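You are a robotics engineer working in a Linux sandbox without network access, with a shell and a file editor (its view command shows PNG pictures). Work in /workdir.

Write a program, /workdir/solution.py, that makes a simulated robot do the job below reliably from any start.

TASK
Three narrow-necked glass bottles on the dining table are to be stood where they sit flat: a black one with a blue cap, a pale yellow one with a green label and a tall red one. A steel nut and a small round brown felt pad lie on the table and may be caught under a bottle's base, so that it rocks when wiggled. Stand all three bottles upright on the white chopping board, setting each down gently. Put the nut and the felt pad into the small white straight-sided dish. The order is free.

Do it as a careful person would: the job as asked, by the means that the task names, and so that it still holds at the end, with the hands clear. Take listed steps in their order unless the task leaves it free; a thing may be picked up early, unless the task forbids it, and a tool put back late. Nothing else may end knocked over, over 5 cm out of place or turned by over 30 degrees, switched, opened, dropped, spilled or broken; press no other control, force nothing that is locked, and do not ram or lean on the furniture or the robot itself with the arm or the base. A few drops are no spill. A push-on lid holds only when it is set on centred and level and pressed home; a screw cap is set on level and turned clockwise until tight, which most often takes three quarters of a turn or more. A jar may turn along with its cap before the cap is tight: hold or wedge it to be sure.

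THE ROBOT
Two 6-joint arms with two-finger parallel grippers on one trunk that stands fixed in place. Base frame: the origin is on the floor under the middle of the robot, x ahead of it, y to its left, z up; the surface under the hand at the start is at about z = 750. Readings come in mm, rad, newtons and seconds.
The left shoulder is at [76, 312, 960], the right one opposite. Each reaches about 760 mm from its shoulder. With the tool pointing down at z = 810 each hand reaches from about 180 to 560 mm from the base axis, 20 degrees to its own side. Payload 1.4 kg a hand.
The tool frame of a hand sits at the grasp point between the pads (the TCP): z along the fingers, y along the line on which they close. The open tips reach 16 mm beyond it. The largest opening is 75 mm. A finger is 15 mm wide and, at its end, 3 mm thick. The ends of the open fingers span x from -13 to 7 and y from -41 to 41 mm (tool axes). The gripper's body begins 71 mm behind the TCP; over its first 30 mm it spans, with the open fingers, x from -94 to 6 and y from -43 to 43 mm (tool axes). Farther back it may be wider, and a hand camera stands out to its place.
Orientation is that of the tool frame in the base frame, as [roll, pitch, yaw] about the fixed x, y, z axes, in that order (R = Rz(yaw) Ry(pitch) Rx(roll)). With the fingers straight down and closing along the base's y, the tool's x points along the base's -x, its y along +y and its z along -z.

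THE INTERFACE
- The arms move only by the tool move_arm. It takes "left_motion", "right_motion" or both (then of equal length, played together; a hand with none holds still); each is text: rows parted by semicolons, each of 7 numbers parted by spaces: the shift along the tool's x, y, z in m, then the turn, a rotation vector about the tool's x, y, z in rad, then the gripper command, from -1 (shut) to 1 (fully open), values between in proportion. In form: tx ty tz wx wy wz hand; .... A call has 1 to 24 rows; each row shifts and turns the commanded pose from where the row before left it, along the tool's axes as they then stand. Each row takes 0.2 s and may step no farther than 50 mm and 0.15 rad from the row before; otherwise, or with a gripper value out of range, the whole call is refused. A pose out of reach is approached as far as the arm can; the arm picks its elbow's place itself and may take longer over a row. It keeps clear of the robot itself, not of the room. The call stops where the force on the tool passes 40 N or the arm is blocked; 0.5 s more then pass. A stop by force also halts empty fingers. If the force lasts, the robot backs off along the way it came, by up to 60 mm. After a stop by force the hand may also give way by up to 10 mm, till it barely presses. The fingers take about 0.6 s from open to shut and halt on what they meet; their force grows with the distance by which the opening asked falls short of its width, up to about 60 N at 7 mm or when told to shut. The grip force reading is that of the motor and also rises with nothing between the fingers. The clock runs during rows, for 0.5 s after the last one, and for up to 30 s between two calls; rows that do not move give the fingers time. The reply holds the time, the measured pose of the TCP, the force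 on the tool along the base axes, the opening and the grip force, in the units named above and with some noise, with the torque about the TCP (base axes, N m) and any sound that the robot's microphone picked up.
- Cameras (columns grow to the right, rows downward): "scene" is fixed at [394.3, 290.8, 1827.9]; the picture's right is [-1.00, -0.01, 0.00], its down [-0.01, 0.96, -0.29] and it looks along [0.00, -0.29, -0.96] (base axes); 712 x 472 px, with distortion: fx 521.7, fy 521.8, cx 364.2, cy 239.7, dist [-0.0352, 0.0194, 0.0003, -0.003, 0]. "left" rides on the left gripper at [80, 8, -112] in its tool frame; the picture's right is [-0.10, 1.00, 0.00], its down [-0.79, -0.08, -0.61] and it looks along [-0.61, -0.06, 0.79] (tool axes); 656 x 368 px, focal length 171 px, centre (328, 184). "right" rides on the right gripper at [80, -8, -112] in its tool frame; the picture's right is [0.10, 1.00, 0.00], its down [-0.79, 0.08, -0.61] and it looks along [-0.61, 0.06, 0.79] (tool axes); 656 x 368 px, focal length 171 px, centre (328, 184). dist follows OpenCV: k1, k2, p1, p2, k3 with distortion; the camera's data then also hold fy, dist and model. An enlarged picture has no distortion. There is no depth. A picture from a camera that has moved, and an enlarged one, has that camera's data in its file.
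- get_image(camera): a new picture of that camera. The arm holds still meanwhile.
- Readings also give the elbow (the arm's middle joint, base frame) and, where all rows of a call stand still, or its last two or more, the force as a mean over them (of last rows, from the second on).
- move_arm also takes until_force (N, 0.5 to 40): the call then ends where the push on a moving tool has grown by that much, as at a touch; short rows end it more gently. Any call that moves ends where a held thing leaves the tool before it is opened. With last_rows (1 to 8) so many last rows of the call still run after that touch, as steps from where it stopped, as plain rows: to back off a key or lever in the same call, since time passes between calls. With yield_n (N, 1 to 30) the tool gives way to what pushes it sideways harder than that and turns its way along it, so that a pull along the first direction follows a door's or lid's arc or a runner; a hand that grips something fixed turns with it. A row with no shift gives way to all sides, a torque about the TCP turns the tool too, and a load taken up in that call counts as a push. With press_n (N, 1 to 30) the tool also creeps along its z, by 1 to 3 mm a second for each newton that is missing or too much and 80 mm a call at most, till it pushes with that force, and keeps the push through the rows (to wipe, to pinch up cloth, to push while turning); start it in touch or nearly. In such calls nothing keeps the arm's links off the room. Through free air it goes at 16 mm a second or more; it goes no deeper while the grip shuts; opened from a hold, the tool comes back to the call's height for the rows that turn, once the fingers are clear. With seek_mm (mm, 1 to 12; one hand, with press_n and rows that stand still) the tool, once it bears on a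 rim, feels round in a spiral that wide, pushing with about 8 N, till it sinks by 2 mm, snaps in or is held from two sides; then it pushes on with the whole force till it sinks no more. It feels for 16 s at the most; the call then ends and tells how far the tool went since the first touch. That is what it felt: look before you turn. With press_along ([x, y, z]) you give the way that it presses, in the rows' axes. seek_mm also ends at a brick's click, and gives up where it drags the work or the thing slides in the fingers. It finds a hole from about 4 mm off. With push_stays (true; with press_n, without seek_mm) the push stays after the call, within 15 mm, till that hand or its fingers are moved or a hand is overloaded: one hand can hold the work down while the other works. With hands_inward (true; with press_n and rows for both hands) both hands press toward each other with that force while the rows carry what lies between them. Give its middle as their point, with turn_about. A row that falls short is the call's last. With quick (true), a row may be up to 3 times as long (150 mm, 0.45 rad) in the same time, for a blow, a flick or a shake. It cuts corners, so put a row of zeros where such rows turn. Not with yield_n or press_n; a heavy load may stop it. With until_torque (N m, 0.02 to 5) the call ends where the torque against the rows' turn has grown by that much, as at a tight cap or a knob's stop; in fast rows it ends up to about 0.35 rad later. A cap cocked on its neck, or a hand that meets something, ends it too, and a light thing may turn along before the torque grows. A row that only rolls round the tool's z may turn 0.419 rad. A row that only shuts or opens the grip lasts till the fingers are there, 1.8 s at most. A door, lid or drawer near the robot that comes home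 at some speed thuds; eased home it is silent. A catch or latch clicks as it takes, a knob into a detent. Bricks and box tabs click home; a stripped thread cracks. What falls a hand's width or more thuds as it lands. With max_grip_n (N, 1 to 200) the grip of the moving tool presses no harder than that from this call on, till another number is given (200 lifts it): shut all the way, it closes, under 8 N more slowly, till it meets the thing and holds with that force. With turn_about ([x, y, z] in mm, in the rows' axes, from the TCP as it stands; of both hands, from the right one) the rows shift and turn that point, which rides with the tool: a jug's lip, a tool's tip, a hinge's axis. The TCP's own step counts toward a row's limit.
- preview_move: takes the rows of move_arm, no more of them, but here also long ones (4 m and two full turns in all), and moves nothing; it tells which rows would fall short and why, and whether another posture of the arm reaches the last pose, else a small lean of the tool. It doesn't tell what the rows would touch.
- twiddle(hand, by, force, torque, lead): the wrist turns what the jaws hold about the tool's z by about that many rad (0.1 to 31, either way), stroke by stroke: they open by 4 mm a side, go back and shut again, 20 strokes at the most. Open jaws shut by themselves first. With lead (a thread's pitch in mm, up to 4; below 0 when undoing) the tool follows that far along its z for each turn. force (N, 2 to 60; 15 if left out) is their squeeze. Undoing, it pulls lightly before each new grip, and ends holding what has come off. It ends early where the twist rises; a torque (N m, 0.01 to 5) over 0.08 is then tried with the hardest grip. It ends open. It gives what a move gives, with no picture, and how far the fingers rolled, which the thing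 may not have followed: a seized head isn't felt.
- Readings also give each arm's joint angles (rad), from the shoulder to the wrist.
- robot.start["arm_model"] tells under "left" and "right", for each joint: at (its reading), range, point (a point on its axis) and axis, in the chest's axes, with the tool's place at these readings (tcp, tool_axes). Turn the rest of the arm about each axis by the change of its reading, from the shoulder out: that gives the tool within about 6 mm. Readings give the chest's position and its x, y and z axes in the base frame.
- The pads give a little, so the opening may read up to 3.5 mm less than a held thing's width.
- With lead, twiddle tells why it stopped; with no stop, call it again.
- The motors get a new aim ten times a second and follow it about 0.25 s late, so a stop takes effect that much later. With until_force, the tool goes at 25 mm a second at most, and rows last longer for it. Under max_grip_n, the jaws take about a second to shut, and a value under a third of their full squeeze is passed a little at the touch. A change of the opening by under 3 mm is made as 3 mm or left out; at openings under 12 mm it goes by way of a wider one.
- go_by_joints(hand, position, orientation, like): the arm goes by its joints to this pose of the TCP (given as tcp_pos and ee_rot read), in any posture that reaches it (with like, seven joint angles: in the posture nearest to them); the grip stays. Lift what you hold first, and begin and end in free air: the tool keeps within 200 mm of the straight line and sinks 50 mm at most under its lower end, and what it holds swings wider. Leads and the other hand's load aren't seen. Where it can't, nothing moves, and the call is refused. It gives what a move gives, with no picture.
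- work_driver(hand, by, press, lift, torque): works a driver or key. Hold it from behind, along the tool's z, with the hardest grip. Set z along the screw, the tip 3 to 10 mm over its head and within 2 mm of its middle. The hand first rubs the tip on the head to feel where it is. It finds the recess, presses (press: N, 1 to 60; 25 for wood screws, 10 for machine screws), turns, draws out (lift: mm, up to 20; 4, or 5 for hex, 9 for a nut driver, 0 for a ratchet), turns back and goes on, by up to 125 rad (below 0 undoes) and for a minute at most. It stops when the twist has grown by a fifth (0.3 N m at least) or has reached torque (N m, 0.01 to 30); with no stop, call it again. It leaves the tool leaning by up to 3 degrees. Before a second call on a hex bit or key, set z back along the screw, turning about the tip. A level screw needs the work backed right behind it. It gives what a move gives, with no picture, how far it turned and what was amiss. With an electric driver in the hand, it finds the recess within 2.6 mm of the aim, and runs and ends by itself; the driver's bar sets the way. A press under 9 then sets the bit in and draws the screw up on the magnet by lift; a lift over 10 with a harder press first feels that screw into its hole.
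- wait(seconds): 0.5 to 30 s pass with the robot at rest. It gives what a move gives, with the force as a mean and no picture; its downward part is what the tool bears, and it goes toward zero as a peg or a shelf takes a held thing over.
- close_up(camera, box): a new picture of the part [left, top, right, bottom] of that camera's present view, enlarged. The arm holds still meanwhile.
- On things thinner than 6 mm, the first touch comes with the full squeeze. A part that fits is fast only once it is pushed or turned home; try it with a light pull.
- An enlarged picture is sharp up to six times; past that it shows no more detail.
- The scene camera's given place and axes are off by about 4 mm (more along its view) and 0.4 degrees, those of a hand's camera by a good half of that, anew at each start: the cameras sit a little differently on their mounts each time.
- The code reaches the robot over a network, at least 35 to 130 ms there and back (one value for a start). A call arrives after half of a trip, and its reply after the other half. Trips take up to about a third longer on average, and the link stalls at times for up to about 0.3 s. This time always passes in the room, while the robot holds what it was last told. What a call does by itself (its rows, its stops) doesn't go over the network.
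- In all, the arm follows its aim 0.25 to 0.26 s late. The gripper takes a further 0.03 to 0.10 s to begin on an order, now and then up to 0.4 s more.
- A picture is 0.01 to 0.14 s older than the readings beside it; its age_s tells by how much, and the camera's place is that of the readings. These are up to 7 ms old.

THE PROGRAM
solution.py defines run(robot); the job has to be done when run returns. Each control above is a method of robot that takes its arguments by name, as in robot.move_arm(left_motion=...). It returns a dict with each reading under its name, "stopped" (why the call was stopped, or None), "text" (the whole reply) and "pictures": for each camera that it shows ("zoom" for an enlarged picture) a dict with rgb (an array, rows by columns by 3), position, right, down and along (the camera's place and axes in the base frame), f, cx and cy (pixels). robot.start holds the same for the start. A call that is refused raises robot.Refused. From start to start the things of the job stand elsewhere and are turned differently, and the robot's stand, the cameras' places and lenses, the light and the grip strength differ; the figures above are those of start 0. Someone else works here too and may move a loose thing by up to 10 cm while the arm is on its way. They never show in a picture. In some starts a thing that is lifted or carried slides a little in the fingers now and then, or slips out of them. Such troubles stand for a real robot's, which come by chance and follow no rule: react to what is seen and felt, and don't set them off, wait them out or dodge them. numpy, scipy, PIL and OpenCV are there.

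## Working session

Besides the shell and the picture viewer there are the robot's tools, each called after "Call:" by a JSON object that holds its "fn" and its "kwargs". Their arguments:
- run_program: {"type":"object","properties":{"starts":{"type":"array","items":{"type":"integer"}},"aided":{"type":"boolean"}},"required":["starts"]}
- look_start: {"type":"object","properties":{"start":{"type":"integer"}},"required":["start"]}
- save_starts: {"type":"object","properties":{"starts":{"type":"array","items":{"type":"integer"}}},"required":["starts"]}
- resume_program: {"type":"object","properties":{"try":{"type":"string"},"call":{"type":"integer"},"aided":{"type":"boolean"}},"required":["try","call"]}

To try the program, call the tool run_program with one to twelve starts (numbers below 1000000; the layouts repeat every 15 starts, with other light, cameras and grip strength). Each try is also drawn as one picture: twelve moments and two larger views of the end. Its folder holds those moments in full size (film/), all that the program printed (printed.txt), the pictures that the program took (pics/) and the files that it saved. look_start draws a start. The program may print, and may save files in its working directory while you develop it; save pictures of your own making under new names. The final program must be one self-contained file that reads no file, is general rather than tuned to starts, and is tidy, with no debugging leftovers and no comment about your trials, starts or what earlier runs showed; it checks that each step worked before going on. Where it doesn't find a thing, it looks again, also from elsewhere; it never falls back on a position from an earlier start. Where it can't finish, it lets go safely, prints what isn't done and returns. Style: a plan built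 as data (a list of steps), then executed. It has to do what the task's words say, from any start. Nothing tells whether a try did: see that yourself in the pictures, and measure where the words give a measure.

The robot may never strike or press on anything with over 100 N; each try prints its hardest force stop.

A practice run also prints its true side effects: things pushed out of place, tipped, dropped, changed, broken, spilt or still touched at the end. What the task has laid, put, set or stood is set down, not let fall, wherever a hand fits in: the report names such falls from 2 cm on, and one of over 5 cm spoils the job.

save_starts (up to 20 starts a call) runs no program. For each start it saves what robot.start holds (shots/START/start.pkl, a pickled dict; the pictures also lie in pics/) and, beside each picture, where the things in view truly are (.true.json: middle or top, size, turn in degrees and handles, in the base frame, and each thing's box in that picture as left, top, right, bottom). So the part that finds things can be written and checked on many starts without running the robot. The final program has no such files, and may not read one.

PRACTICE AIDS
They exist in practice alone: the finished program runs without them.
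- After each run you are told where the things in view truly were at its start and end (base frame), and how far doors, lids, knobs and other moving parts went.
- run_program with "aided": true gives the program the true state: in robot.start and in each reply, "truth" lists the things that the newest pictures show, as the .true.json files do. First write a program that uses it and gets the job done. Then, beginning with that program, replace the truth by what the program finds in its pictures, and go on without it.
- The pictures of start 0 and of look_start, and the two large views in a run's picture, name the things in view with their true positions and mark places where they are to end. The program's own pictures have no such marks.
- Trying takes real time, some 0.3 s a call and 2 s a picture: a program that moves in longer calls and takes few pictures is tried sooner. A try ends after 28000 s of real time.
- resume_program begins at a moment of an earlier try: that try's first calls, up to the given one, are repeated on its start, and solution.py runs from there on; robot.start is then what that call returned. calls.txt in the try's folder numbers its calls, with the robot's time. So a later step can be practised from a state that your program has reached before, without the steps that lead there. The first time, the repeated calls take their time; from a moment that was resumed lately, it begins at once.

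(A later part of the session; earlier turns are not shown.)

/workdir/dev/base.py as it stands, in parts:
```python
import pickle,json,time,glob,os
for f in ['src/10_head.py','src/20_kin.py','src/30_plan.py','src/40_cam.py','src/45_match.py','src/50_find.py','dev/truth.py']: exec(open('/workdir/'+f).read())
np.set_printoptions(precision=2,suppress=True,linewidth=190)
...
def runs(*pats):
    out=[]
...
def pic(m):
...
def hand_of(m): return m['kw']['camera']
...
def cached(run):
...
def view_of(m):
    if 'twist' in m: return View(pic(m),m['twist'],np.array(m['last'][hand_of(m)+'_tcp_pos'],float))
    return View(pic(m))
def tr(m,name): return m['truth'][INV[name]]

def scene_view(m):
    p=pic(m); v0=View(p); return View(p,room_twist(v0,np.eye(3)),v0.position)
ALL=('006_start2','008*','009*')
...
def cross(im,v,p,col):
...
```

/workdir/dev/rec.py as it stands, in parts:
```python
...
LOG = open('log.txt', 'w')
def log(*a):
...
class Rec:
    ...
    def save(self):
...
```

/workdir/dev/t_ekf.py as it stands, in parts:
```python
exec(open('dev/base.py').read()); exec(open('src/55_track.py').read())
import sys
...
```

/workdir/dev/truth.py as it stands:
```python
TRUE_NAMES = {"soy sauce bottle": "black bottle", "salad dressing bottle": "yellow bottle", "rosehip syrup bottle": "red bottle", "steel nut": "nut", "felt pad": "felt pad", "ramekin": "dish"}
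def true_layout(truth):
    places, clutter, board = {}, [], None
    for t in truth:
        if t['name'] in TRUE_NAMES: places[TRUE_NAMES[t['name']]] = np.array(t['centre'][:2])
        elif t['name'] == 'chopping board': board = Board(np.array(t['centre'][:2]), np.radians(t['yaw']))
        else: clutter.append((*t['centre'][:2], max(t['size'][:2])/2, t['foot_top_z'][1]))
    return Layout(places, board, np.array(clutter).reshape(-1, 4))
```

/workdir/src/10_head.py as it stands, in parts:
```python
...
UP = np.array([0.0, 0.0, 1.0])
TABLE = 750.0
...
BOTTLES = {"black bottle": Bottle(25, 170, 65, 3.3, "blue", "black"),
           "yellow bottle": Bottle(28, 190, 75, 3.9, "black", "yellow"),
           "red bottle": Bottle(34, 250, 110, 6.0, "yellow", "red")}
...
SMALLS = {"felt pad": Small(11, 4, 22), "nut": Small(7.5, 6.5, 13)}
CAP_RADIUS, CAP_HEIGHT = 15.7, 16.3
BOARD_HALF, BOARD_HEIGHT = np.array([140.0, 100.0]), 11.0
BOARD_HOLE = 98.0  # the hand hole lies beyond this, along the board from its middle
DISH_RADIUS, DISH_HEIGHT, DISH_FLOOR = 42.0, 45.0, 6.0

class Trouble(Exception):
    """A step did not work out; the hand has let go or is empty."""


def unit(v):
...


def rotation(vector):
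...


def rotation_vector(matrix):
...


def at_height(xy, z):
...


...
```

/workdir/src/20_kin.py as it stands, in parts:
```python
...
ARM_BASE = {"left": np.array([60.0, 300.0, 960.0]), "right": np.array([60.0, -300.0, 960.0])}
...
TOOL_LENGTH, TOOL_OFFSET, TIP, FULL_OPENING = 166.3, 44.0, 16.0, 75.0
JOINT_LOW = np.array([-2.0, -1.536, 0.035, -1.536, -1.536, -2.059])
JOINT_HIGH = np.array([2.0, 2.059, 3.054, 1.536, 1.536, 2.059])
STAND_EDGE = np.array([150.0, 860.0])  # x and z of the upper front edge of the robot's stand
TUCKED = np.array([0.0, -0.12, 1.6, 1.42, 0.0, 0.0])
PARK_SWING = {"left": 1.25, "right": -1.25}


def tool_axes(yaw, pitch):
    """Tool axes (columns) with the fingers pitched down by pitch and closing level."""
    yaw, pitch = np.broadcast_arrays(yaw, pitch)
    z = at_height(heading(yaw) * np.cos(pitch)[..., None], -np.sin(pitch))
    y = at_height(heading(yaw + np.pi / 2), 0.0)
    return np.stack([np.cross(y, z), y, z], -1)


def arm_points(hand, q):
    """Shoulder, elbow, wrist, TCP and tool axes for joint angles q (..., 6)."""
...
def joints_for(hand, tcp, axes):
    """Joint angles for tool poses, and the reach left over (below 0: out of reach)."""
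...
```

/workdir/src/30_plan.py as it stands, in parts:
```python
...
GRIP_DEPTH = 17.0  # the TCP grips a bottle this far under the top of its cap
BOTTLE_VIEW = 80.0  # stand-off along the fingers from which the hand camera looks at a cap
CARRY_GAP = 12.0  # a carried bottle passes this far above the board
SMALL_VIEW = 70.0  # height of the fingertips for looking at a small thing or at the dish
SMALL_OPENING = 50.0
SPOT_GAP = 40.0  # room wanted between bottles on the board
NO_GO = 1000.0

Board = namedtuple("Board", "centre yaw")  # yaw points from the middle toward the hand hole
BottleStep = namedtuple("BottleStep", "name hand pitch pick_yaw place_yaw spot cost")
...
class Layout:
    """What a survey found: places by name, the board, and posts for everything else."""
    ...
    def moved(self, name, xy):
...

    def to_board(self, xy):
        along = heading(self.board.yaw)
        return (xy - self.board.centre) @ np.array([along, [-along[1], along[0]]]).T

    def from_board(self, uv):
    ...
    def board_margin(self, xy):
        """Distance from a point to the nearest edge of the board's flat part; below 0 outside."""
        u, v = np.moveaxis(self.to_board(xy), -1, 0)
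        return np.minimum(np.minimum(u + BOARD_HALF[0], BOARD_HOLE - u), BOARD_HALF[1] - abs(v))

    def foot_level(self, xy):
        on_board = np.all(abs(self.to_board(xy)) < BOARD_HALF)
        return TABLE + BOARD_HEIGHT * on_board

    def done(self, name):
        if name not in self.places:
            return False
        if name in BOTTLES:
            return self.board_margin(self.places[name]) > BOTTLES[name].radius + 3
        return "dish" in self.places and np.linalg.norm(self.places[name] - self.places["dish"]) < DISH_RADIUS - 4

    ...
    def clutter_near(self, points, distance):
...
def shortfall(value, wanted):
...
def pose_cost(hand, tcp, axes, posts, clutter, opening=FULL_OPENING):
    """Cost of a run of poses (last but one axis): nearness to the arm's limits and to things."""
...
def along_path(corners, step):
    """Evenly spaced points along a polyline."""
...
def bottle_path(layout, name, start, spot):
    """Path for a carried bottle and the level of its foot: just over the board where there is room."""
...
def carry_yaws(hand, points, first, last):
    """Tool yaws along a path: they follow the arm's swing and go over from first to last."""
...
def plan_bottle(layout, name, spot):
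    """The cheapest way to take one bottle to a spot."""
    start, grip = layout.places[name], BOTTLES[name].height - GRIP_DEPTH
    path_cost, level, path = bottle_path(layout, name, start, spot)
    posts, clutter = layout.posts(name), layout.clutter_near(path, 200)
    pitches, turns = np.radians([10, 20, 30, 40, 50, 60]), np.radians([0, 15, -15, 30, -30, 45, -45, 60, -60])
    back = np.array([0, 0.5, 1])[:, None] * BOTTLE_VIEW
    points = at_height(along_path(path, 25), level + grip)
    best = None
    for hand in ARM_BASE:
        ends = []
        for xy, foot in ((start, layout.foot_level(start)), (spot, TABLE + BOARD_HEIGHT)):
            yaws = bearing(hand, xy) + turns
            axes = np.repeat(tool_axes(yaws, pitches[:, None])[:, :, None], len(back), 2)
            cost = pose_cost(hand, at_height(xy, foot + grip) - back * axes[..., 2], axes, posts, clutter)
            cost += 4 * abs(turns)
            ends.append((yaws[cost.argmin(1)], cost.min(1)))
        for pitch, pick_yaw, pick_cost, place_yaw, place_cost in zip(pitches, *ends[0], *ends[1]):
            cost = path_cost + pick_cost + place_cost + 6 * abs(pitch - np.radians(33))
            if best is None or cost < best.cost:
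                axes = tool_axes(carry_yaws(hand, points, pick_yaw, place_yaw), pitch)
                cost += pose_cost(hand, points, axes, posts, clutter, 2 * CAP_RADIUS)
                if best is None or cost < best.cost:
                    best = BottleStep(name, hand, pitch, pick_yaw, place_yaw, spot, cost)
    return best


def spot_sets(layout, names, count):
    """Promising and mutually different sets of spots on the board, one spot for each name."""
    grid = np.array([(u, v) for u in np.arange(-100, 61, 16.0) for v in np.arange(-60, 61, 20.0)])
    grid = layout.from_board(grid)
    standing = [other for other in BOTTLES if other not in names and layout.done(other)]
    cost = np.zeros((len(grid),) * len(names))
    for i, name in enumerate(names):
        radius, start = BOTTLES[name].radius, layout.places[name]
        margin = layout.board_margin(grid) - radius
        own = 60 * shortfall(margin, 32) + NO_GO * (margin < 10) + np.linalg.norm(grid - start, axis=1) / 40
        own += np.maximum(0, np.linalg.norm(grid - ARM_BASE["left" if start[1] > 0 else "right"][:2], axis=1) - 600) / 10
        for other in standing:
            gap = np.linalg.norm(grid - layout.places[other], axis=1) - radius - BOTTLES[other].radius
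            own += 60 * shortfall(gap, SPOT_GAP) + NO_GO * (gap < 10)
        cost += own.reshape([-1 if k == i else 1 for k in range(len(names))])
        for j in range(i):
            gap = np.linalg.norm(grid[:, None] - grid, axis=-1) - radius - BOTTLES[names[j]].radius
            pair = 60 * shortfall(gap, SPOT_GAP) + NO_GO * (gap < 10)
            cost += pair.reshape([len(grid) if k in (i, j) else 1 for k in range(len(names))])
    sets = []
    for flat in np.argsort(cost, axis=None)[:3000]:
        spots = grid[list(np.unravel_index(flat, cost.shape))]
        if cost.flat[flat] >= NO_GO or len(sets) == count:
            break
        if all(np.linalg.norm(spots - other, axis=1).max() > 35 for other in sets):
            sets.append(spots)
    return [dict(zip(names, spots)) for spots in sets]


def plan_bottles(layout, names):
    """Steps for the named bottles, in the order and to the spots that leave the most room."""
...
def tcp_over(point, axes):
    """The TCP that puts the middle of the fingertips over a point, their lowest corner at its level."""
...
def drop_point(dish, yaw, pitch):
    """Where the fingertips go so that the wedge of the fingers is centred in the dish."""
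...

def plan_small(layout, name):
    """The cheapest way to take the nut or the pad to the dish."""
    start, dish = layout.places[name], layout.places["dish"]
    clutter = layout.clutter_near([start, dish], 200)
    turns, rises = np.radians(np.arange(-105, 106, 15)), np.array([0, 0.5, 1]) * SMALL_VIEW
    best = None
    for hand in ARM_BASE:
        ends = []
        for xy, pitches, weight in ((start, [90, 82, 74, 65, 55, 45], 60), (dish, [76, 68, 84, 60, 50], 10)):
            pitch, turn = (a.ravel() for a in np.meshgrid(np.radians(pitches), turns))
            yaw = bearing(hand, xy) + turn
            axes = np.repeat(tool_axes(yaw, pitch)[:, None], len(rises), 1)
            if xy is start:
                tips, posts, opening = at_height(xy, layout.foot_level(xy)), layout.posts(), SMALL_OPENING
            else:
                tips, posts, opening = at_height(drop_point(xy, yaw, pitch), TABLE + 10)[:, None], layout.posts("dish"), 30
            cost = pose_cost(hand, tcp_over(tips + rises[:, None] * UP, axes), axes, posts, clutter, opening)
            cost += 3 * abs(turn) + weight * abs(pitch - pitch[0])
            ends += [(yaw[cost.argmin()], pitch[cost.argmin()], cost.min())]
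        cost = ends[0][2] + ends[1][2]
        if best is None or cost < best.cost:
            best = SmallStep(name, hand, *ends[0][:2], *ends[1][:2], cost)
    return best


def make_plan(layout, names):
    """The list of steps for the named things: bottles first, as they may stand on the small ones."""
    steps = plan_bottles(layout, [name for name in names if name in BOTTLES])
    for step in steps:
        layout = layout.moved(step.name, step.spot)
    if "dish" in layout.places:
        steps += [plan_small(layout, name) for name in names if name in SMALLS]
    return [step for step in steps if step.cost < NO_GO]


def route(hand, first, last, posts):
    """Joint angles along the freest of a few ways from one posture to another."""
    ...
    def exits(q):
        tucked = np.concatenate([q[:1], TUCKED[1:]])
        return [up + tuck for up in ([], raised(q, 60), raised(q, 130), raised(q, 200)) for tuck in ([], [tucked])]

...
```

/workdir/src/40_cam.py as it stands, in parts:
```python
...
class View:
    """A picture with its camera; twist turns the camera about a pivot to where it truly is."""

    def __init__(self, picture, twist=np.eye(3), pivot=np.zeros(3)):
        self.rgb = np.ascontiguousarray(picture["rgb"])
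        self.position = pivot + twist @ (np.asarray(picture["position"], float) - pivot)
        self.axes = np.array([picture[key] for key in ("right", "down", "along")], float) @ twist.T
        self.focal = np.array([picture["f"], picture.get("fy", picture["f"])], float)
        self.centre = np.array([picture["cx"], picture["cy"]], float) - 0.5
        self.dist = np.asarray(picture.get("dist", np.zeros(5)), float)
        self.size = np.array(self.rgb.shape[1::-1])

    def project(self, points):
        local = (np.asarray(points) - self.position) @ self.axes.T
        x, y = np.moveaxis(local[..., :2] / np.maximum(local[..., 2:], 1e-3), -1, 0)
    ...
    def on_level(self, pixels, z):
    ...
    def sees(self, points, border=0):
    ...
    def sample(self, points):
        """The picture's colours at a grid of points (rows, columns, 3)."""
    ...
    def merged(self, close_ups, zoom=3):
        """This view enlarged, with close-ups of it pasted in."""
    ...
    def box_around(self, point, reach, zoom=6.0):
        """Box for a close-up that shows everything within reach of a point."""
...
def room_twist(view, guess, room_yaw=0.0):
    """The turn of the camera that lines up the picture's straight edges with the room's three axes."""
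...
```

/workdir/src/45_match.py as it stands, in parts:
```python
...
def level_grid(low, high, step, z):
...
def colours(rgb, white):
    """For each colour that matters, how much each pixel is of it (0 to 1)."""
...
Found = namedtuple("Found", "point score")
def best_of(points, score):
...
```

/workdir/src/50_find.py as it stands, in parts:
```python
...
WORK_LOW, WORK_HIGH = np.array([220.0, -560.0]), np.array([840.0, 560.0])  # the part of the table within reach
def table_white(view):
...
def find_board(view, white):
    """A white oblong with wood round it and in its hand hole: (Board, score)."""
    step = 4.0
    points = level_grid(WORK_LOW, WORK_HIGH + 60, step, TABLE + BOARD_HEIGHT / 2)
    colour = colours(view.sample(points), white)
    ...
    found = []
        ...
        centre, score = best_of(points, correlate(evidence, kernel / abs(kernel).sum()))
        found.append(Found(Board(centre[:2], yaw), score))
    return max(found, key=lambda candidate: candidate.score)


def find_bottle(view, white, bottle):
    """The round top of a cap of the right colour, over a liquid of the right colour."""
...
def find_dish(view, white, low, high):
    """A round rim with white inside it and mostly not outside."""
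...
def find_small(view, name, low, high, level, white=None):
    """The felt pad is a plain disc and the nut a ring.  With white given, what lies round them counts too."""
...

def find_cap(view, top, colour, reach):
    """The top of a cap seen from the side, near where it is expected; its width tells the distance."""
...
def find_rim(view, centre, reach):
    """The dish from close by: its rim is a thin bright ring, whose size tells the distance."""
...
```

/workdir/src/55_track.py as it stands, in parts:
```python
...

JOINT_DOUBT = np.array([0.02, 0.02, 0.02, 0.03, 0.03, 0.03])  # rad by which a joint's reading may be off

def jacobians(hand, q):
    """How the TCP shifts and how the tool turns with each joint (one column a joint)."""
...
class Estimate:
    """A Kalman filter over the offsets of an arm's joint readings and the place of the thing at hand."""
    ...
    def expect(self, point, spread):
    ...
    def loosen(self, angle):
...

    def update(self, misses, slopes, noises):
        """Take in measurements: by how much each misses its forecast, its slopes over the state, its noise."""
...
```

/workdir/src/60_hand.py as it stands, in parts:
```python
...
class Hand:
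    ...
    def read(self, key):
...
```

View /workdir/m0.png

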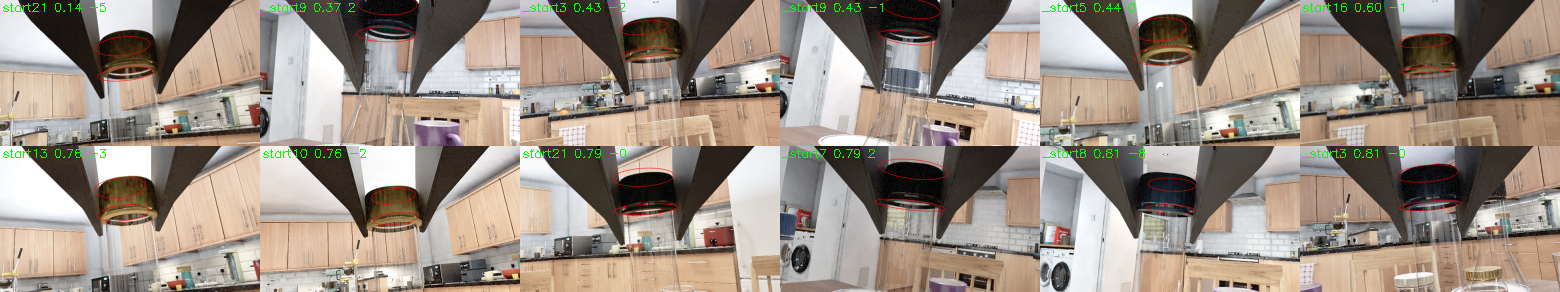

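```bash
cd /workdir && cat > dev/t.py <<'E'
exec(open('dev/base.py').read())
def hole(v,w,b):
    out=[]
    for s in (1,-1):
        uv=level_grid((BOARD_HOLE+8,-24),(BOARD_HOLE+20,24),2,0)[...,:2]*s; P=at_height(Layout({},b,None).from_board(uv),TABLE+5); c=colours(v.sample(P),w); out.append([c['wood'].mean(),c['white'].mean()])
    return np.array(out).ravel().round(1)
for run in runs(*ALL):
    M=cached(run); S=[m for m in M if m['tag']=='scene' and 'file' in m]; v0=scene_view(S[0]); w=table_white(v0); out=[]
    for m in [S[0]]+[m for m in M if isinstance(m['tag'],tuple) and m['tag'][0]=='scene_over' and 'file' in m]+[S[-1]]:
        v=View(pic(m)); v.axes=v0.axes; f=find_board(v,table_white(v)); t=tr(m,'board'); dy=(np.degrees(f.point.yaw)-t['yaw']+90)%360-90
        out.append(f"{f.score:.2f} {np.linalg.norm(f.point.centre-t['centre'][:2]):2.0f} {dy:3.0f}"+(f' {hole(v,w,f.point)}' if m['tag']=='scene' else ''))
    print(run[-7:],' | '.join(out))
E
python3 dev/t.py
```

```text
_start2 0.89  6   0 [1. 0. 0. 1.] | 0.75  6   0 | 0.72  6   0 | 0.72  6   0 | 0.83  6   0 [1. 0. 0. 1.]
_start1 0.83  4   0 [1.  0.1 0.  1. ] | 0.83  4   0 [1.  0.1 0.  1. ]
_start3 0.88  2   0 [1. 0. 0. 1.] | 0.75  2   0 | 0.81  2   0 | 0.71  2   0 | 0.82  2   0 [1. 0. 0. 1.]
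_start4 0.92  6   0 [1. 0. 0. 1.] | 0.81  3   0 | 0.62  3   0 | 0.74  6   0 | 0.84  6   0 [1. 0. 0. 1.]
_start5 0.85  2   0 [0.9 0.3 0.  1. ] | 0.74  2   0 | 0.78  2   0 | 0.73  2   0 | 0.72  2   0 [0.9 0.4 0.4 0.6]
_start6 0.80  8   0 [0.8 0.1 0.  1. ] | 0.80  8   0 [0.8 0.1 0.  1. ]
_start7 0.81  2   1 [1. 0. 0. 1.] | 0.70  2   1 | 0.71  2   1 | 0.59  2   1 | 0.76  2   1 [1. 0. 0. 1.]
_start8 0.63 11   1 [0.2 0.9 0.  1. ] | 0.50 11   1 | 0.50 11   1 | 0.55 11 181 | 0.60 11 181 [0.3 0.6 0.3 0.9]
_start9 0.78  0   0 [1. 0. 0. 1.] | 0.63  0   0 | 0.70  0   0 | 0.59  0   0 | 0.72  0   0 [1.  0.1 0.  0.9]
start10 0.89  2   0 [1.  0.3 0.  1. ] | 0.75  2   0 | 0.75  2   0 | 0.81  2   0 | 0.76  2   0 [1.  0.4 0.  1. ]
start11 0.82  3   2 [1. 0. 0. 1.] | 0.60  4   2 | 0.73  4   2 | 0.68  4  -2 | 0.75  3   1 [1. 0. 0. 1.]
start12 0.83 12   0 [0.5 0.1 0.  1. ] | 0.83 12   0 [0.5 0.1 0.  1. ]
start13 0.86  6  -1 [1. 0. 0. 1.] | 0.72  6  -1 | 0.63  1  -1 | 0.62  6  -1 | 0.75  3  -1 [1. 0. 0. 1.]
start14 0.93  6   0 [0.8 0.1 0.  1. ] | 0.57  6   0 | 0.57  6   0 | 0.72  6   0 | 0.81  6   0 [0.6 0.1 0.  1. ]
start15 0.93  2  -1 [1. 0. 0. 1.] | 0.81  2  -1 | 0.76  2   2 | 0.53  2 182 | 0.79  2  -1 [1.  0.  0.2 0.8]
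start16 0.80  7   0 [0.9 0.4 0.  1. ] | 0.67  7   0 | 0.71  7   0 | 0.63  4   0 | 0.76  4   0 [0.9 0.4 0.  1. ]
start21 0.94  1   0 [1. 0. 0. 1.] | 0.69  1   0 | 0.73  1   0 | 0.81  1   0 | 0.82  1   0 [1.  0.  0.2 0.5]
```

```bash
cd /workdir && python3 - <<'E'
import re
def sub(f,a,b,n=1):
    s=open(f).read(); assert a in s,(f,a); open(f,'w').write(s.replace(a,b,n))
# plan
f='src/30_plan.py'
sub(f,'Board = namedtuple("Board", "centre yaw")  # yaw points from the middle toward the hand hole',
 'Board = namedtuple("Board", "centre yaw back")  # yaw points to the hand hole; the flat part ends at back behind the middle')
sub(f,"np.minimum(u + BOARD_HALF[0], BOARD_HOLE - u)","np.minimum(u + self.board.back, BOARD_HOLE - u)")
sub(f,"on_board = np.all(abs(self.to_board(xy)) < BOARD_HALF)","on_board = self.board is not None and np.all(abs(self.to_board(xy)) < BOARD_HALF)")
sub(f,"return self.board_margin(self.places[name]) > BOTTLES[name].radius + 3","return self.board is not None and self.board_margin(self.places[name]) > BOTTLES[name].radius")
sub(f,"""    def to_board(self, xy):""","""    def without(self, name):
        return Layout({key: xy for key, xy in self.places.items() if key != name}, self.board, self.clutter)

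    def agrees_with(self, other):
        pairs = [(self.places[name], other.places[name]) for name in self.places.keys() & other.places.keys()
                 if name not in SMALLS or not (self.done(name) and other.done(name))]
        return (self.places.keys() == other.places.keys() and self.board is other.board
                and all(np.linalg.norm(here - there) < 10 for here, there in pairs))

    def to_board(self, xy):""")
sub(f,"""    standing = [other for other in BOTTLES if other not in names and layout.done(other)]
""","""    others = {name: thing.radius for name, thing in {**BOTTLES, **SMALLS}.items() if name in layout.places.keys() - names}
""")
sub(f,"""        for other in standing:
            gap = np.linalg.norm(grid - layout.places[other], axis=1) - radius - BOTTLES[other].radius
""","""        for other, size in others.items():
            gap = np.linalg.norm(grid - layout.places[other], axis=1) - radius - size
""")
sub(f,"""def plan_small(layout, name):""",'''def sight_cost(tcp, axes, target, posts):
    """Cost of posts in the way of the hand camera, over a run of poses."""
    camera = tcp + axes @ CAMERA
    line = target + np.linspace(0.03, 0.5, 12)[:, None] * (camera - target)[..., None, :]
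    aside = np.linalg.norm(line[..., None, :2] - posts[:, :2], axis=-1) - posts[:, 2]
    gap = np.maximum(aside, line[..., 2:] - posts[:, 3]).min((-1, -2, -3), initial=999)
    return 40 * np.minimum(shortfall(gap, 25), 3)


def plan_small(layout, name):''')
sub(f,"""            cost = pose_cost(hand, tcp_over(tips + rises[:, None] * UP, axes), axes, posts, clutter, opening)
            cost += 3 * abs(turn) + weight * abs(pitch - pitch[0])
""","""            tcp = tcp_over(tips + rises[:, None] * UP, axes)
            cost = pose_cost(hand, tcp, axes, posts, clutter, opening) + 3 * abs(turn) + weight * abs(pitch - pitch[0])
            if xy is start:
                cost += sight_cost(tcp, axes, tips, posts)
""")
sub(f,'''def make_plan(layout, names):
    """The list of steps for the named things: bottles first, as they may stand on the small ones."""
    steps = plan_bottles(layout, [name for name in names if name in BOTTLES])
''','''def small_path(layout, step, start, dish):
    """Tool poses that carry a small thing low over the table and then just over the dish's rim."""
    end = drop_point(dish, step.drop_yaw, step.drop_pitch)
    across = unit(np.array([start[1] - end[1], end[0] - start[0]]) + 1e-9)
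    options = []
    for bend in (0, 50, -50, 100, -100, 160, -160):
        path = along_path([start, (start + end) / 2 + bend * across, end], 12)
        level = TABLE + np.interp(np.linalg.norm(path - dish, axis=1), (65, 100), (RIM_PASS, 25))
        axes = tool_axes(carry_yaws(step.hand, path, step.pick_yaw, step.drop_yaw),
                         np.linspace(step.pick_pitch, step.drop_pitch, len(path)))
        tcp = tcp_over(at_height(path, level), axes)
        cost = pose_cost(step.hand, tcp, axes, layout.posts("dish"), layout.clutter_near(path, 200), 25)
        options.append((cost + abs(bend) / 20, tcp, axes))
    return min(options, key=lambda option: option[0])


def make_plan(layout, names):
    """The list of steps for the named things: bottles first, as they may stand on the small ones."""
    steps = plan_bottles(layout, [name for name in names if name in BOTTLES]) if layout.board else []
''')
sub(f,"SMALL_OPENING = 50.0\n","SMALL_OPENING = 50.0\nRIM_PASS = DISH_HEIGHT + 10  # height of the fingertips over the dish's rim\n")
sub(f,"""    if best is None or cost < best.cost:
            best = SmallStep""","""    if best is None or cost < best.cost:
            best = SmallStep""") if False else None
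sub('src/20_kin.py',"JOINT_LOW =","CAMERA = np.array([80.0, 0.0, -112.0])  # the hand camera in tool axes\nJOINT_LOW =")
# cam
f='src/40_cam.py'
sub(f,'''    """A picture with its camera; twist turns the camera about a pivot to where it truly is."""

    def __init__(self, picture, twist=np.eye(3), pivot=np.zeros(3)):
        self.rgb = np.ascontiguousarray(picture["rgb"])
        self.position = pivot + twist @ (np.asarray(picture["position"], float) - pivot)
''','''    """A picture with its camera; twist and then shift take the camera as read to where it truly is."""

    def __init__(self, picture, twist=np.eye(3), shift=np.zeros(3)):
        self.rgb = np.ascontiguousarray(picture["rgb"])
        self.position = twist @ np.asarray(picture["position"], float) + shift
''')
sub('dev/base.py',"if 'twist' in m: return View(pic(m),m['twist'],np.array(m['last'][hand_of(m)+'_tcp_pos'],float))","if 'twist' in m: p=np.array(m['last'][hand_of(m)+'_tcp_pos'],float); return View(pic(m),m['twist'],p-m['twist']@p)")
sub('dev/base.py',"return View(p,room_twist(v0,np.eye(3)),v0.position)","T=room_twist(v0,np.eye(3)); return View(p,T,v0.position-T@v0.position)")
sub('dev/truth.py',"np.radians(t['yaw']))","np.radians(t['yaw']), 140.)")
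# find
f='src/50_find.py'
sub(f,'''        found.append(Found(Board(centre[:2], yaw), score))
    return max(found, key=lambda candidate: candidate.score)
''','''        found.append((score, yaw, centre))
    score, yaw, centre = max(found, key=lambda candidate: candidate[0])
    hole = level_grid((BOARD_HOLE + 8, -24), (BOARD_HOLE + 20, 24), 2, 0) @ rotation(yaw * UP).T
    at_hole, opposite = (colours(view.sample(centre + end * hole), white)["wood"].mean() for end in (1, -1))
    return Found(Board(centre[:2], yaw, BOARD_HALF[0] if at_hole - opposite > 0.3 else BOARD_HOLE), score)
''')
sub(f,'"""A white oblong with wood round it and in its hand hole: (Board, score)."""','"""A white oblong with wood round it and in its hand hole.  With the hole hidden, neither end is used."""')
sub(f,"def find_cap(",'''def find_clutter(view, white, layout):
    """Posts that cover whatever else stands on the table."""
    step = 5.0
    points = level_grid(WORK_LOW, WORK_HIGH + 60, step, TABLE + 20)
    other = (cv2.GaussianBlur(colours(view.sample(points), white)["wood"], (0, 0), 1.0) < 0.4) & view.sees(points)
    other[:np.argmax(other.mean(1) < 0.5) + 4] = False
    if layout.board:
        other &= np.any(abs(layout.to_board(points[..., :2])) > BOARD_HALF + 25, -1)
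    for x, y, radius, top in layout.posts():
        for z in np.linspace(TABLE, top, 6):
            seen_at = view.on_level(view.project([x, y, z]), TABLE + 20)
            other &= np.linalg.norm(points - seen_at, axis=-1) > 1.25 * radius + 10
    posts, room = [], ndimage.distance_transform_edt(other) * step
    while room.max() > 14 and len(posts) < 60:
        centre, radius = best_of(points, room)
        posts.append((*centre[:2], radius, TABLE + CLUTTER_HEIGHT))
        room[np.linalg.norm(points - centre, axis=-1) < radius + step] = 0
    return np.array(posts).reshape(-1, 4)


def find_cap(''')
sub('src/10_head.py',"\n\n\nclass Trouble","\nCLUTTER_HEIGHT = 100.0  # allowed for other things on the table\n\n\nclass Trouble")
sub('src/10_head.py','"""A step did not work out; the hand has let go or is empty."""','"""A step did not work out."""')
sub('src/55_track.py',"np.array([0.02, 0.02, 0.02, 0.03, 0.03, 0.03])","np.array([0.01, 0.013, 0.01, 0.027, 0.027, 0.04])")
E
cat > src/52_camera.py <<'E'
# ---------------------------------------------------------------- cameras

class Camera:
    """Takes pictures; what derives from it says how the camera's readings are to be corrected."""

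    def __init__(self, robot, name):
        self.robot, self.name = robot, name

    def correction(self):
        raise NotImplementedError

    def picture(self):
        return self.robot.get_image(camera=self.name)["pictures"][self.name]

    def view(self, picture):
        return View(picture, *self.correction())

    def close_up(self, box):
        return self.view(self.robot.close_up(camera=self.name, box=box)["pictures"]["zoom"])

    def panorama(self, view):
        """The view, three times as sharp where it shows the part of the table within reach."""
        pixels = view.project(level_grid(WORK_LOW, WORK_HIGH, 20, TABLE)).reshape(-1, 2)
        size, parts = view.size * 0.345, []
        for cell in itertools.product((0, 0.5, 1), repeat=2):
            corner = (view.size - size) * cell
            if np.all((pixels > corner) & (pixels < corner + size), 1).sum() > 20:
                parts.append(self.close_up([int(v) for v in (*corner, *(corner + size))]))
        return view.merged(parts)


class SceneCamera(Camera):
    """The fixed camera.  What its picture is turned by beyond the play of its mount is the room's own turn."""

    def __init__(self, robot):
        super().__init__(robot, "scene")
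        view = View(self.picture())
        yaw = rotation_vector(room_twist(view, np.eye(3)))[2]
        self.room_yaw = np.clip(yaw, -0.012, 0.012) - yaw
        self.twist, self.position = room_twist(view, np.eye(3), self.room_yaw), view.position
        if np.linalg.norm(rotation_vector(self.twist)) > 0.03:
            self.twist = np.eye(3)

    def correction(self):
        return self.twist, self.position - self.twist @ self.position

    def look(self):
        return self.view(self.picture())


E
cat > src/60_hand.py <<'E'


# ---------------------------------------------------------------- moving a hand

STIFFNESS = np.array([80.0, 80.0, 80.0, 10.0, 10.0, 10.0])  # N m a rad
DEAD_BAND = np.array([3.0, 8.0, 8.0, 6.0, 3.0, 4.0]) / 1000  # rad by which friction holds a joint back
ROW_SHIFT, ROW_TURN, ROWS = 45.0, 0.14, 24


def sag_per_newton(hand, q):
    """How far each joint's command has to lead for one newton hanging from the TCP."""
    return jacobians(hand, q)[0][2] / 1000 / STIFFNESS


class Hand(Camera):
    """One arm with its camera.  Poses are true ones: it allows for sag, friction and the error of its readings."""

    def __init__(self, robot, name):
        super().__init__(robot, name)
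        self.reading, self.estimate = robot.start, Estimate()
        self.aim = self.read_pose()  # the pose last commanded
        self.opening = FULL_OPENING  # the opening last commanded
        self.held = 0.0  # the width of what the fingers hold
        self.settle()

    def settle(self):
        """Make the present posture the goal, with nothing borne."""
        self.goal, self.load = self.read_joints(), 0.0
        self.trim, self.drift = np.zeros(6), np.zeros(6)

    def read(self, key):
        return self.reading[f"{self.name}_{key}"]

    def read_pose(self):
        return np.array(self.read("tcp_pos"), float), Rotation.from_euler("xyz", self.read("ee_rot")).as_matrix()

    def read_joints(self):
        return joints_for(self.name, *self.read_pose())[0]

    @property
    def joints(self):
        return self.read_joints() + self.estimate.offsets

    @property
    def tcp(self):
        return arm_points(self.name, self.joints)[3]

    @property
    def axes(self):
        return arm_points(self.name, self.joints)[4]

    @property
    def target(self):
        return self.estimate.target.copy()

    def correction(self):
        tcp, axes = self.read_pose()
        twist = self.axes @ axes.T
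        return twist, self.tcp - twist @ tcp

    def look(self, room_yaw=None):
        """A view of the hand camera.  With room_yaw, the room's edges in it tell how the hand is truly turned."""
        picture = self.picture()
        self.estimate.loosen(0.002)
        if room_yaw is not None:
            twist = self.correction()[0]
            miss = rotation_vector(room_twist(View(picture), twist, room_yaw) @ twist.T)
            slopes = np.hstack([jacobians(self.name, self.joints)[1], np.zeros((3, 3))])
            self.estimate.update(miss, slopes, (0.005, 0.005, 0.035))
        return self.view(picture)

    def observe(self, point, depth_noise):
        """Take in that the camera sees the target at a point, less surely along its line of sight."""
        ray = unit(point - self.tcp - self.axes @ CAMERA)
        side = unit(np.cross(ray, self.axes[:, 0]))
        ways = np.array([side, np.cross(ray, side), ray])
        shift, turn = jacobians(self.name, self.joints)
        slopes = np.hstack([shift + np.cross(turn.T, point - self.tcp).T, -np.eye(3)])
        misses = ways @ (self.target - point)
        self.estimate.unsettle(misses[:2] @ ways[:2, :2] / 3)
        self.estimate.update(misses, ways @ slopes, (1.2, 1.2, depth_noise))

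    def observe_height(self, z):
        """Take in that the TCP is at a known height."""
        slope = np.concatenate([jacobians(self.name, self.joints)[0][2], np.zeros(3)])
        self.estimate.update([z - self.tcp[2]], [slope], [0.7])

    def deflection(self):
        return joints_for(self.name, *self.aim)[0] - self.read_joints() - DEAD_BAND * self.drift

    def borne(self):
        """The weight that hangs from the hand, told by how far the joints give; below 0 it presses down."""
        sag = sag_per_newton(self.name, self.joints) / DEAD_BAND
        return sag @ ((self.deflection() - self.trim) / DEAD_BAND) / (sag @ sag)

    def holds(self):
        return self.held > 0 and abs(self.read("opening") - self.held) < 3 and self.read("grasp_force") > 8

    def send(self, poses, **options):
        """Command poses, one a row, and make sure that the arm was not stopped and has lost nothing."""
        rows, (point, frame) = [], self.aim
        for next_point, next_frame in poses:
            turn = rotation_vector(frame.T @ next_frame)
            parts = int(max(np.linalg.norm(next_point - point) / ROW_SHIFT, np.linalg.norm(turn) / ROW_TURN)) + 1
            for left in range(parts, 0, -1):
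                shift = (next_point - point) / left
                row = (*(shift @ frame / 1000), *(turn / parts), 2 * self.opening / FULL_OPENING - 1)
                point, frame = point + shift, frame @ rotation(turn / parts)
                rows.append((" ".join(f"{v:.6f}" for v in row), (point, frame)))
        for first in range(0, len(rows), ROWS):
            texts, aims = zip(*rows[first:first + ROWS])
            try:
                self.reading = self.robot.move_arm(**{f"{self.name}_motion": "; ".join(texts)}, **options)
            except self.robot.Refused as refusal:
                raise Trouble(f"a move of the {self.name} arm was refused: {refusal}") from refusal
            self.aim = self.read_pose() if self.reading["stopped"] else aims[-1]
            if self.reading["stopped"] or self.held and not self.holds():
                self.settle()
                raise Trouble(self.reading["stopped"] or f"the {self.name} hand lost its grip")

    def follow(self, way, speed, load=None, load_step=0.8):
        """Pass through joint angles, easing in and out, while the load goes over to a new value."""
        way = np.vstack([self.goal, np.clip(way - self.estimate.offsets, JOINT_LOW + 0.02, JOINT_HIGH - 0.02)])
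        loads = np.linspace(self.load, self.load if load is None else load, len(way))
        points, axes = arm_points(self.name, way)[3:]
        turns = Rotation.from_matrix(axes)
        effort = np.max([np.linalg.norm(np.diff(points, axis=0), axis=1) / (0.2 * speed), abs(np.diff(loads)) / load_step,
                         (turns[:-1].inv() * turns[1:]).magnitude() / np.clip(speed / 1200, 0.03, 0.115)], 0)
        run = np.concatenate([[0], np.cumsum(effort + 1e-6)])
        calls = int(np.ceil(run[-1] / (ROWS - 2)))
        count = int(np.ceil(run[-1] / calls)) + (2 if run[-1] > 2 else 1)
        pace = np.minimum(3, np.minimum(np.arange(1, count + 1), np.arange(count, 0, -1)))
        self.goal = self.read_joints()
        for call in range(calls):
            poses = []
            for station in (call + np.cumsum(pace) / pace.sum()) / calls * run[-1]:
                q = np.array([np.interp(station, run, joint) for joint in way.T])
                self.drift = np.clip(self.drift + (q - self.goal) / 0.002, -1, 1)
                self.goal, self.load = q, np.interp(station, run, loads)
                lead = self.trim + DEAD_BAND * self.drift + self.load * sag_per_newton(self.name, q)
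                poses.append(arm_points(self.name, q + lead)[3:])
            self.send(poses)
            if abs(self.read_joints() - self.goal).max() > 0.2:
                self.settle()
                raise Trouble(f"the {self.name} arm does not follow")

    def learn(self):
        """In free air: take up what the model of the joints leaves over."""
        if self.load:
            self.load = max(0.01, self.borne())
        left_over = self.deflection() - self.load * sag_per_newton(self.name, self.joints)
        self.trim += 0.4 * (np.clip(left_over, -0.03, 0.03) - self.trim)

    def move(self, points, axes, speed, **loading):
        """Straight lines through poses, the last of which may be in touch with something."""
        point, frame = arm_points(self.name, self.goal + self.estimate.offsets)[3:]
        points = np.vstack([point, points])
        turns = Rotation.from_matrix(np.concatenate([[frame], np.broadcast_to(axes, (len(points) - 1, 3, 3))]))
        stations = np.linspace(0, len(points) - 1, max(9, 3 * len(points)))[1:]
        dense = np.stack([np.interp(stations, range(len(points)), axis) for axis in points.T], -1)
        way, slack = joints_for(self.name, dense, Slerp(range(len(points)), turns)(stations).as_matrix())
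        if slack.min() < -10:
            raise Trouble(f"that is out of the {self.name} arm's reach")
        self.follow(way, speed, **loading)

    def go(self, points, axes, speed, tolerance=np.inf):
        """A move that ends in free air, corrected until it is within tolerance of its end."""
        self.move(points, axes, speed)
        self.learn()
        point, axes = np.reshape(points, (-1, 3))[-1], np.reshape(axes, (-1, 3, 3))[-1]
        for _ in range(3):
            if np.linalg.norm(point - self.tcp) < tolerance:
                break
            self.move(point, axes, 40)
            self.learn()

    def travel(self, q, posts):
        """Go to a posture by the joints, round or over the posts."""
        self.follow(route(self.name, self.goal + self.estimate.offsets, q, posts)[1:], 200)
        self.learn()
        self.estimate.loosen(0.003)

    def open(self, opening):
        self.opening, self.held = min(opening, FULL_OPENING), 0.0
        self.send([self.aim] * 2, max_grip_n=200)

    def grip(self, name, narrowest, widest, force=200):
        """Shut the fingers on a thing, which has to be of the expected width."""
        self.opening = 0.0
        self.send([self.aim] * 2, max_grip_n=force)
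        if not narrowest < self.read("opening") < widest:
            raise Trouble(f"the fingers missed the {name}")
        self.held = self.read("opening")


E
python3 - <<'E'
f='/workdir/src/55_track.py'; s=open(f).read()
s=s.replace('''    def update(self''','''    def unsettle(self, shift):
        self.covariance[6:8, 6:8] += np.outer(shift, shift)

    def update(self''')
open(f,'w').write(s)
f='/workdir/src/50_find.py'; s=open(f).read(); open(f,'w').write(s.rstrip('\n')+'\n\n\n')
E
cat > src/70_job.py <<'E'
# ---------------------------------------------------------------- the job

THINGS = [*BOTTLES, *SMALLS]
LEAST_SCORE = {**dict.fromkeys(BOTTLES, 0.55), "board": 0.42, "dish": 0.7, "nut": 0.83, "felt pad": 0.66}
LEAST_CLOSE_SCORE = {"cap": 0.5, "dish": 0.33, "nut": 0.63, "felt pad": 0.47}
LOOKOUTS = [("left", -0.7), ("right", 0.7), ("left", 0.1), ("right", -0.1)]  # an arm and its swing
TRIES, SEARCHES = 6, 3


def recognise(view, white, layout, names):
    """The layout with the named things at the places where the view shows them."""
    if "board" in names:
        board, score = find_board(view, white)
        if score > LEAST_SCORE["board"] and not (layout.board and same_board(layout.board, board)):
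            layout = Layout(layout.places, board, layout.clutter)
    for name in (name for name in names if name != "board"):
        if name in BOTTLES:
            point, score = find_bottle(view, white, BOTTLES[name])
            point = view.on_level(view.project(point), layout.foot_level(point[:2]) + BOTTLES[name].height)
        elif name == "dish":
            point, score = find_dish(view, white, WORK_LOW, WORK_HIGH)
        else:
            point, score = find_small(view, name, WORK_LOW, WORK_HIGH, TABLE, white)
        if score > LEAST_SCORE[name]:
            layout = layout.moved(name, point[:2])
    return layout


def same_board(old, new):
    return np.linalg.norm(old.centre - new.centre) < 15 and abs(np.sin(old.yaw - new.yaw)) < 0.12


class Job:
    """Surveys the table, plans, and carries the steps out."""

    def __init__(self, robot):
        self.hands = {name: Hand(robot, name) for name in ARM_BASE}
        for hand in self.hands.values():
            swings = (hand.joints[0], PARK_SWING[hand.name])
            hand.follow(along_path([hand.joints, *map(tucked, swings)], 0.06)[1:], 200)
        self.scene = SceneCamera(robot)
        self.layout = Layout({}, None, np.zeros((0, 4)))
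        self.tries, self.searches = dict.fromkeys(THINGS, 0), 0

    # ---- looking

    def missing(self):
        return ["board"] * (self.layout.board is None) + [name for name in ("dish", *THINGS) if name not in self.layout.places]

    def survey(self):
        """Look at the table.  What is hidden keeps its place unless it was disturbed; for the rest, search."""
        view = self.scene.panorama(self.scene.look())
        white = table_white(view)
        self.layout = recognise(view, white, self.layout, ["board", "dish", *THINGS])
        self.layout.clutter = find_clutter(view, white, self.layout)
        may_be_covered = set(SMALLS) if any(name in BOTTLES for name in self.to_do()) else set()
        if set(self.missing()) - may_be_covered and self.searches < SEARCHES:
            self.search()

    def search(self):
        """Look for what is missing with the hand cameras, from above the bottles."""
        self.searches += 1
        for name, swing in LOOKOUTS:
            if self.missing():
                hand = self.hands[name]
                hand.travel(tucked(swing), self.obstacles())
                view = hand.panorama(hand.look(self.scene.room_yaw))
                self.layout = recognise(view, table_white(view), self.layout, self.missing())
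                self.park(hand)

    def sight(self, hand, name, reach, level=True):
        """Look for the hand's target within reach of where it is expected; tells whether it is there."""
        view = hand.look(self.scene.room_yaw if level else None)
        target = hand.target
        if name in BOTTLES:
            view = hand.close_up(view.box_around(target - CAP_HEIGHT / 2 * UP, reach + 25))
            found, kind, depth_noise = find_cap(view, target, BOTTLES[name].cap_colour, reach), "cap", 8
        elif name == "dish":
            view = hand.close_up(view.box_around(target, reach + DISH_RADIUS))
            found, kind, depth_noise = find_rim(view, target, reach), name, 5
        else:
            view = hand.close_up(view.box_around(target, reach + 15))
            found = find_small(view, name, target - reach, target + reach, target[2] - SMALLS[name].height)
            kind, depth_noise = name, 1000
        if found.score > LEAST_CLOSE_SCORE[kind]:
            hand.observe(found.point, depth_noise)
        return found.score > LEAST_CLOSE_SCORE[kind]

    def insist(self, hand, name, reach, level=True):
        if not self.sight(hand, name, reach, level):
            raise Trouble(f"the {name} is not where it was seen")

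    # ---- bottles

    def stand_bottle(self, hand, step):
        """Take a bottle by its cap, carry it low to its spot and set it down."""
        bottle, start = BOTTLES[step.name], self.layout.places[step.name]
        foot = self.layout.foot_level(start)
        self.grip_cap(hand, step, at_height(start, foot + bottle.height))
        start, axes = hand.target[:2], hand.axes
        load = Load(bottle, hand.tcp - at_height(start, foot), axes)
        self.take_weight(hand, bottle)
        _, level, path = bottle_path(self.layout, step.name, start, step.spot)
        feet = at_height(along_path(path, 20), level)
        turns = carry_yaws(step.hand, feet, step.pick_yaw, step.place_yaw) - step.pick_yaw
        self.carry(hand, load, feet, turns)
        board, score = find_board(view := self.scene.look(), table_white(view))
        if score > LEAST_SCORE["board"] and np.linalg.norm(board.centre - self.layout.board.centre) > 20:
            self.carry(hand, load, feet[::-1], turns[::-1])
            self.set_down(hand, load, at_height(start, foot), 0.0)
            raise Trouble("the board has been moved")
        self.set_down(hand, load, at_height(step.spot, TABLE + BOARD_HEIGHT), turns[-1])
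        hand.go(hand.tcp - BOTTLE_VIEW * hand.axes[:, 2], hand.axes, 80)
        hand.estimate.expect(at_height(step.spot, TABLE + BOARD_HEIGHT + bottle.height), (6, 6, 1))
        return hand.target[:2] if self.sight(hand, step.name, 25) else None

    def grip_cap(self, hand, step, top):
        axes = tool_axes(step.pick_yaw, step.pitch)

        def stand_off(distance):
            return hand.target - GRIP_DEPTH * UP - distance * axes[:, 2]

        hand.estimate.expect(top, (4, 4, 1))
        hand.opening = FULL_OPENING
        hand.travel(joints_for(hand.name, stand_off(BOTTLE_VIEW), axes)[0], self.obstacles())
        self.insist(hand, step.name, 45)
        hand.go(stand_off(BOTTLE_VIEW / 2), axes, 80, 6)
        self.insist(hand, step.name, 18)
        hand.go(stand_off(0), axes, 60, 3)
        if self.sight(hand, step.name, 12) and np.linalg.norm(stand_off(0) - hand.tcp) > 3:
            hand.go(stand_off(0), axes, 40, 3)
        hand.grip(step.name, 2 * CAP_RADIUS - 4, 2 * CAP_RADIUS + 3)

    @staticmethod
    def take_weight(hand, bottle):
        """Pull up a little more each time, until the bottle comes off the table."""
        tcp, axes, pull = hand.tcp, hand.axes, bottle.weight
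        for _ in range(8):
            hand.move(tcp + 5 * UP, axes, 40, load=pull)
            if hand.tcp[2] - tcp[2] > 3:
                return hand.learn()
            pull = hand.borne() + 1
        raise Trouble("the bottle does not come off the table")

    def carry(self, hand, load, feet, turns):
        """Take the bottle's foot along a path in short legs, seeing before each how it hangs in the fingers."""
        hand.go(*load.pose(feet[0], turns[0]), 50, 4)
        for leg in np.array_split(np.arange(len(feet)), int(np.ceil(len(feet) / 6))):
            load.check_slide(hand, hand.look(self.scene.room_yaw))
            hand.go(*load.pose(feet[leg], turns[leg]), 100, 5)

    def set_down(self, hand, load, foot, turn):
        """Lower the bottle, hand its weight over slowly, and let go once the hand bears nothing."""
        load.check_slide(hand, hand.look(self.scene.room_yaw))
        hand.go(*load.pose(foot + 8 * UP, turn), 30, 4)
        tcp, axes = load.pose(foot, turn)
        hand.move(tcp, axes, 12)
        for deeper in (0, 6, 12):
            hand.move(tcp - deeper * UP, axes, 12, load=0.0, load_step=0.4)
            if hand.borne() < 1.2:
                return hand.open(60)
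        raise Trouble("the bottle finds no ground")

    # ---- the nut and the pad

    def put_in_dish(self, hand, step):
        """Pinch a small thing off the table and lay it on the floor of the dish."""
        start, dish = self.layout.places[step.name], self.layout.places["dish"]
        self.pinch(hand, step, start)
        picked = hand.tcp, hand.axes
        cost, points, axes = small_path(self.layout, step, hand.target[:2], dish)
        hand.go(points[0], axes[0], 50)
        if cost < NO_GO:
            hand.go(points, axes, 100)
        else:
            hand.travel(joints_for(hand.name, points[-1], axes[-1])[0], self.obstacles())
        hand.estimate.expect(at_height(dish, TABLE + DISH_HEIGHT), (4, 4, 1))
        if not self.sight(hand, "dish", 35):
            hand.travel(joints_for(hand.name, points[0], axes[0])[0], self.obstacles())
            hand.move(*picked, 30)
            self.layout = self.layout.without("dish")
            raise Trouble("the dish is not where it was seen")
        self.lay_in(hand, step, axes[-1])
        dish, small = hand.target, SMALLS[step.name]
        view = hand.close_up(hand.look().box_around(dish - 25 * UP, DISH_RADIUS + 10))
        point, score = find_small(view, step.name, dish - 12, dish + 12, TABLE + DISH_FLOOR)
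        inside = np.linalg.norm((point - dish)[:2]) < DISH_RADIUS - small.radius
        return self.layout.places["dish"] if inside and score > LEAST_CLOSE_SCORE[step.name] else None

    def pinch(self, hand, step, start):
        small, axes, level = SMALLS[step.name], tool_axes(step.pick_yaw, step.pick_pitch), self.layout.foot_level(start)

        def over(height):
            return tcp_over(at_height(hand.target, level + height), axes)

        hand.estimate.expect(at_height(start, level + small.height), (4, 4, 0.5))
        hand.opening = SMALL_OPENING
        hand.travel(joints_for(hand.name, over(SMALL_VIEW), axes)[0], self.obstacles())
        self.insist(hand, step.name, 35)
        hand.go(over(16), axes, 80, 3)
        self.insist(hand, step.name, 15, level=False)
        for _ in range(3):
            hand.go(over(10), axes, 40, 2.5)
            self.touch_down(hand, over(0), axes)
            hand.observe_height(over(0)[2])
            self.insist(hand, step.name, 12, level=False)
            across, along, _ = abs((hand.target - hand.tcp - TIP * hand.axes[:, 2]) * (1, 1, 0) @ axes)
            if across < 3 and along < 7:
                break
        hand.grip(step.name, small.width - 3.5, 2 * small.radius + 1.5, 20)

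    @staticmethod
    def touch_down(hand, tcp, axes):
        """Lower the fingertips until they stop following."""
        hand.move(tcp - 3 * UP, axes, 25)
        for deeper in (8, 13, 18, 23):
            before = hand.tcp[2]
            hand.move(tcp - deeper * UP, axes, 25)
            if before - hand.tcp[2] < 1.2:
                return
        raise Trouble("the fingertips find no ground")

    def lay_in(self, hand, step, axes):
        """Reach down to the floor of the dish, let go there and come up again."""
        def over(height):
            return tcp_over(at_height(drop_point(hand.target[:2], step.drop_yaw, step.drop_pitch), TABLE + height), axes)

        for _ in range(3):
            hand.go(over(RIM_PASS - 3), axes, 40, 3)
            hand.move(over(DISH_FLOOR - 2), axes, 40)
            if hand.tcp[2] < over(DISH_FLOOR + 14)[2]:
                break
            hand.go(over(RIM_PASS), axes, 60)
            self.sight(hand, "dish", 25)
        else:
            hand.move(over(DISH_FLOOR - 2), axes, 40)
        hand.open(hand.held + 7)
        hand.go(over(RIM_PASS + 10), axes, 80)

    # ---- the whole

    def obstacles(self):
        return np.vstack([self.layout.posts(), self.layout.clutter])

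    def park(self, hand):
        hand.travel(tucked(PARK_SWING[hand.name]), self.obstacles())

    def back_off(self, hand, step):
        """After trouble: let the hand bear nothing, open it, and draw it away along the fingers."""
        if hand.load:
            hand.move(hand.tcp - CARRY_GAP * UP, hand.axes, 12, load=0.0, load_step=0.4)
        hand.settle()
        hand.open(FULL_OPENING if step.name in BOTTLES else max(hand.opening, hand.held + 7))
        away = -BOTTLE_VIEW * hand.axes[:, 2] if step.name in BOTTLES else SMALL_VIEW * UP
        hand.go(hand.tcp + away, hand.axes, 80)

    def execute(self, step):
        """Carry out one step and leave the arm parked.  Only a place that the hand has seen is kept."""
        hand, action = self.hands[step.hand], self.stand_bottle if step.name in BOTTLES else self.put_in_dish
        self.tries[step.name] += 1
        try:
            place = action(hand, step)
        except Trouble as trouble:
            print(f"{step.name}: {trouble}")
            place = None
            persist(self.back_off, hand, step)
        if place is not None:
            self.layout = self.layout.moved(step.name, place)
        persist(self.park, hand)
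        if place is None:
            self.layout = self.layout.without(step.name)

    def to_do(self):
        return [name for name in THINGS if name in self.layout.places and not self.layout.done(name) and self.tries[name] < TRIES]

    def work(self):
        self.survey()
        while plan := make_plan(self.layout, self.to_do()):
            for step in plan:
                expected = self.layout.moved(step.name, step.spot if step.name in BOTTLES else self.layout.places["dish"])
                self.execute(step)
                self.survey()
                if not (self.layout.done(step.name) and self.layout.agrees_with(expected)):
                    break

    def report(self):
        for name in THINGS:
            where = "on the board" if name in BOTTLES else "in the dish"
            if not self.layout.done(name):
                print(f"Not done: the {name} is not {'seen ' * (name not in self.layout.places)}{where}.")
        if all(map(self.layout.done, THINGS)):
            print("Done: the bottles stand on the board, and the nut and the felt pad lie in the dish.")


def persist(action, *arguments):
    """Do something that gets the arm to safety, again if the arm is stopped on the way."""
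    for _ in range(3):
        try:
            return action(*arguments)
        except Trouble as trouble:
            print(trouble)


class Load:
    """A bottle in the hand: where the tool has to be for its foot to be somewhere."""

    def __init__(self, bottle, lever, axes):
        self.bottle, self.lever, self.axes = bottle, lever, axes
        self.slide = 0.0  # how far the bottle has slid down in the fingers

    def pose(self, foot, turn):
        swing = rotation(np.asarray(turn)[..., None] * UP)
        return foot + swing @ self.lever + self.slide * UP, swing @ self.axes

    def check_slide(self, hand, view):
        top = hand.tcp + hand.axes @ self.axes.T @ (self.bottle.height * UP - self.lever)
        view = hand.close_up(view.box_around(top - CAP_HEIGHT / 2 * UP, 40))
        point, score = find_cap(view, top, self.bottle.cap_colour, 12)
        if score > 0.7:
            ray, wanted = point - view.position, top - view.position
            slide = wanted[2] - ray[2] * np.linalg.norm(wanted[:2]) / np.linalg.norm(ray[:2])
            self.slide = np.clip(slide, 0, 15) * (slide > 2.5)


def run(robot):
    job = Job(robot)
    try:
        job.work()
    except Trouble as trouble:
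        print(trouble)
    job.report()
E
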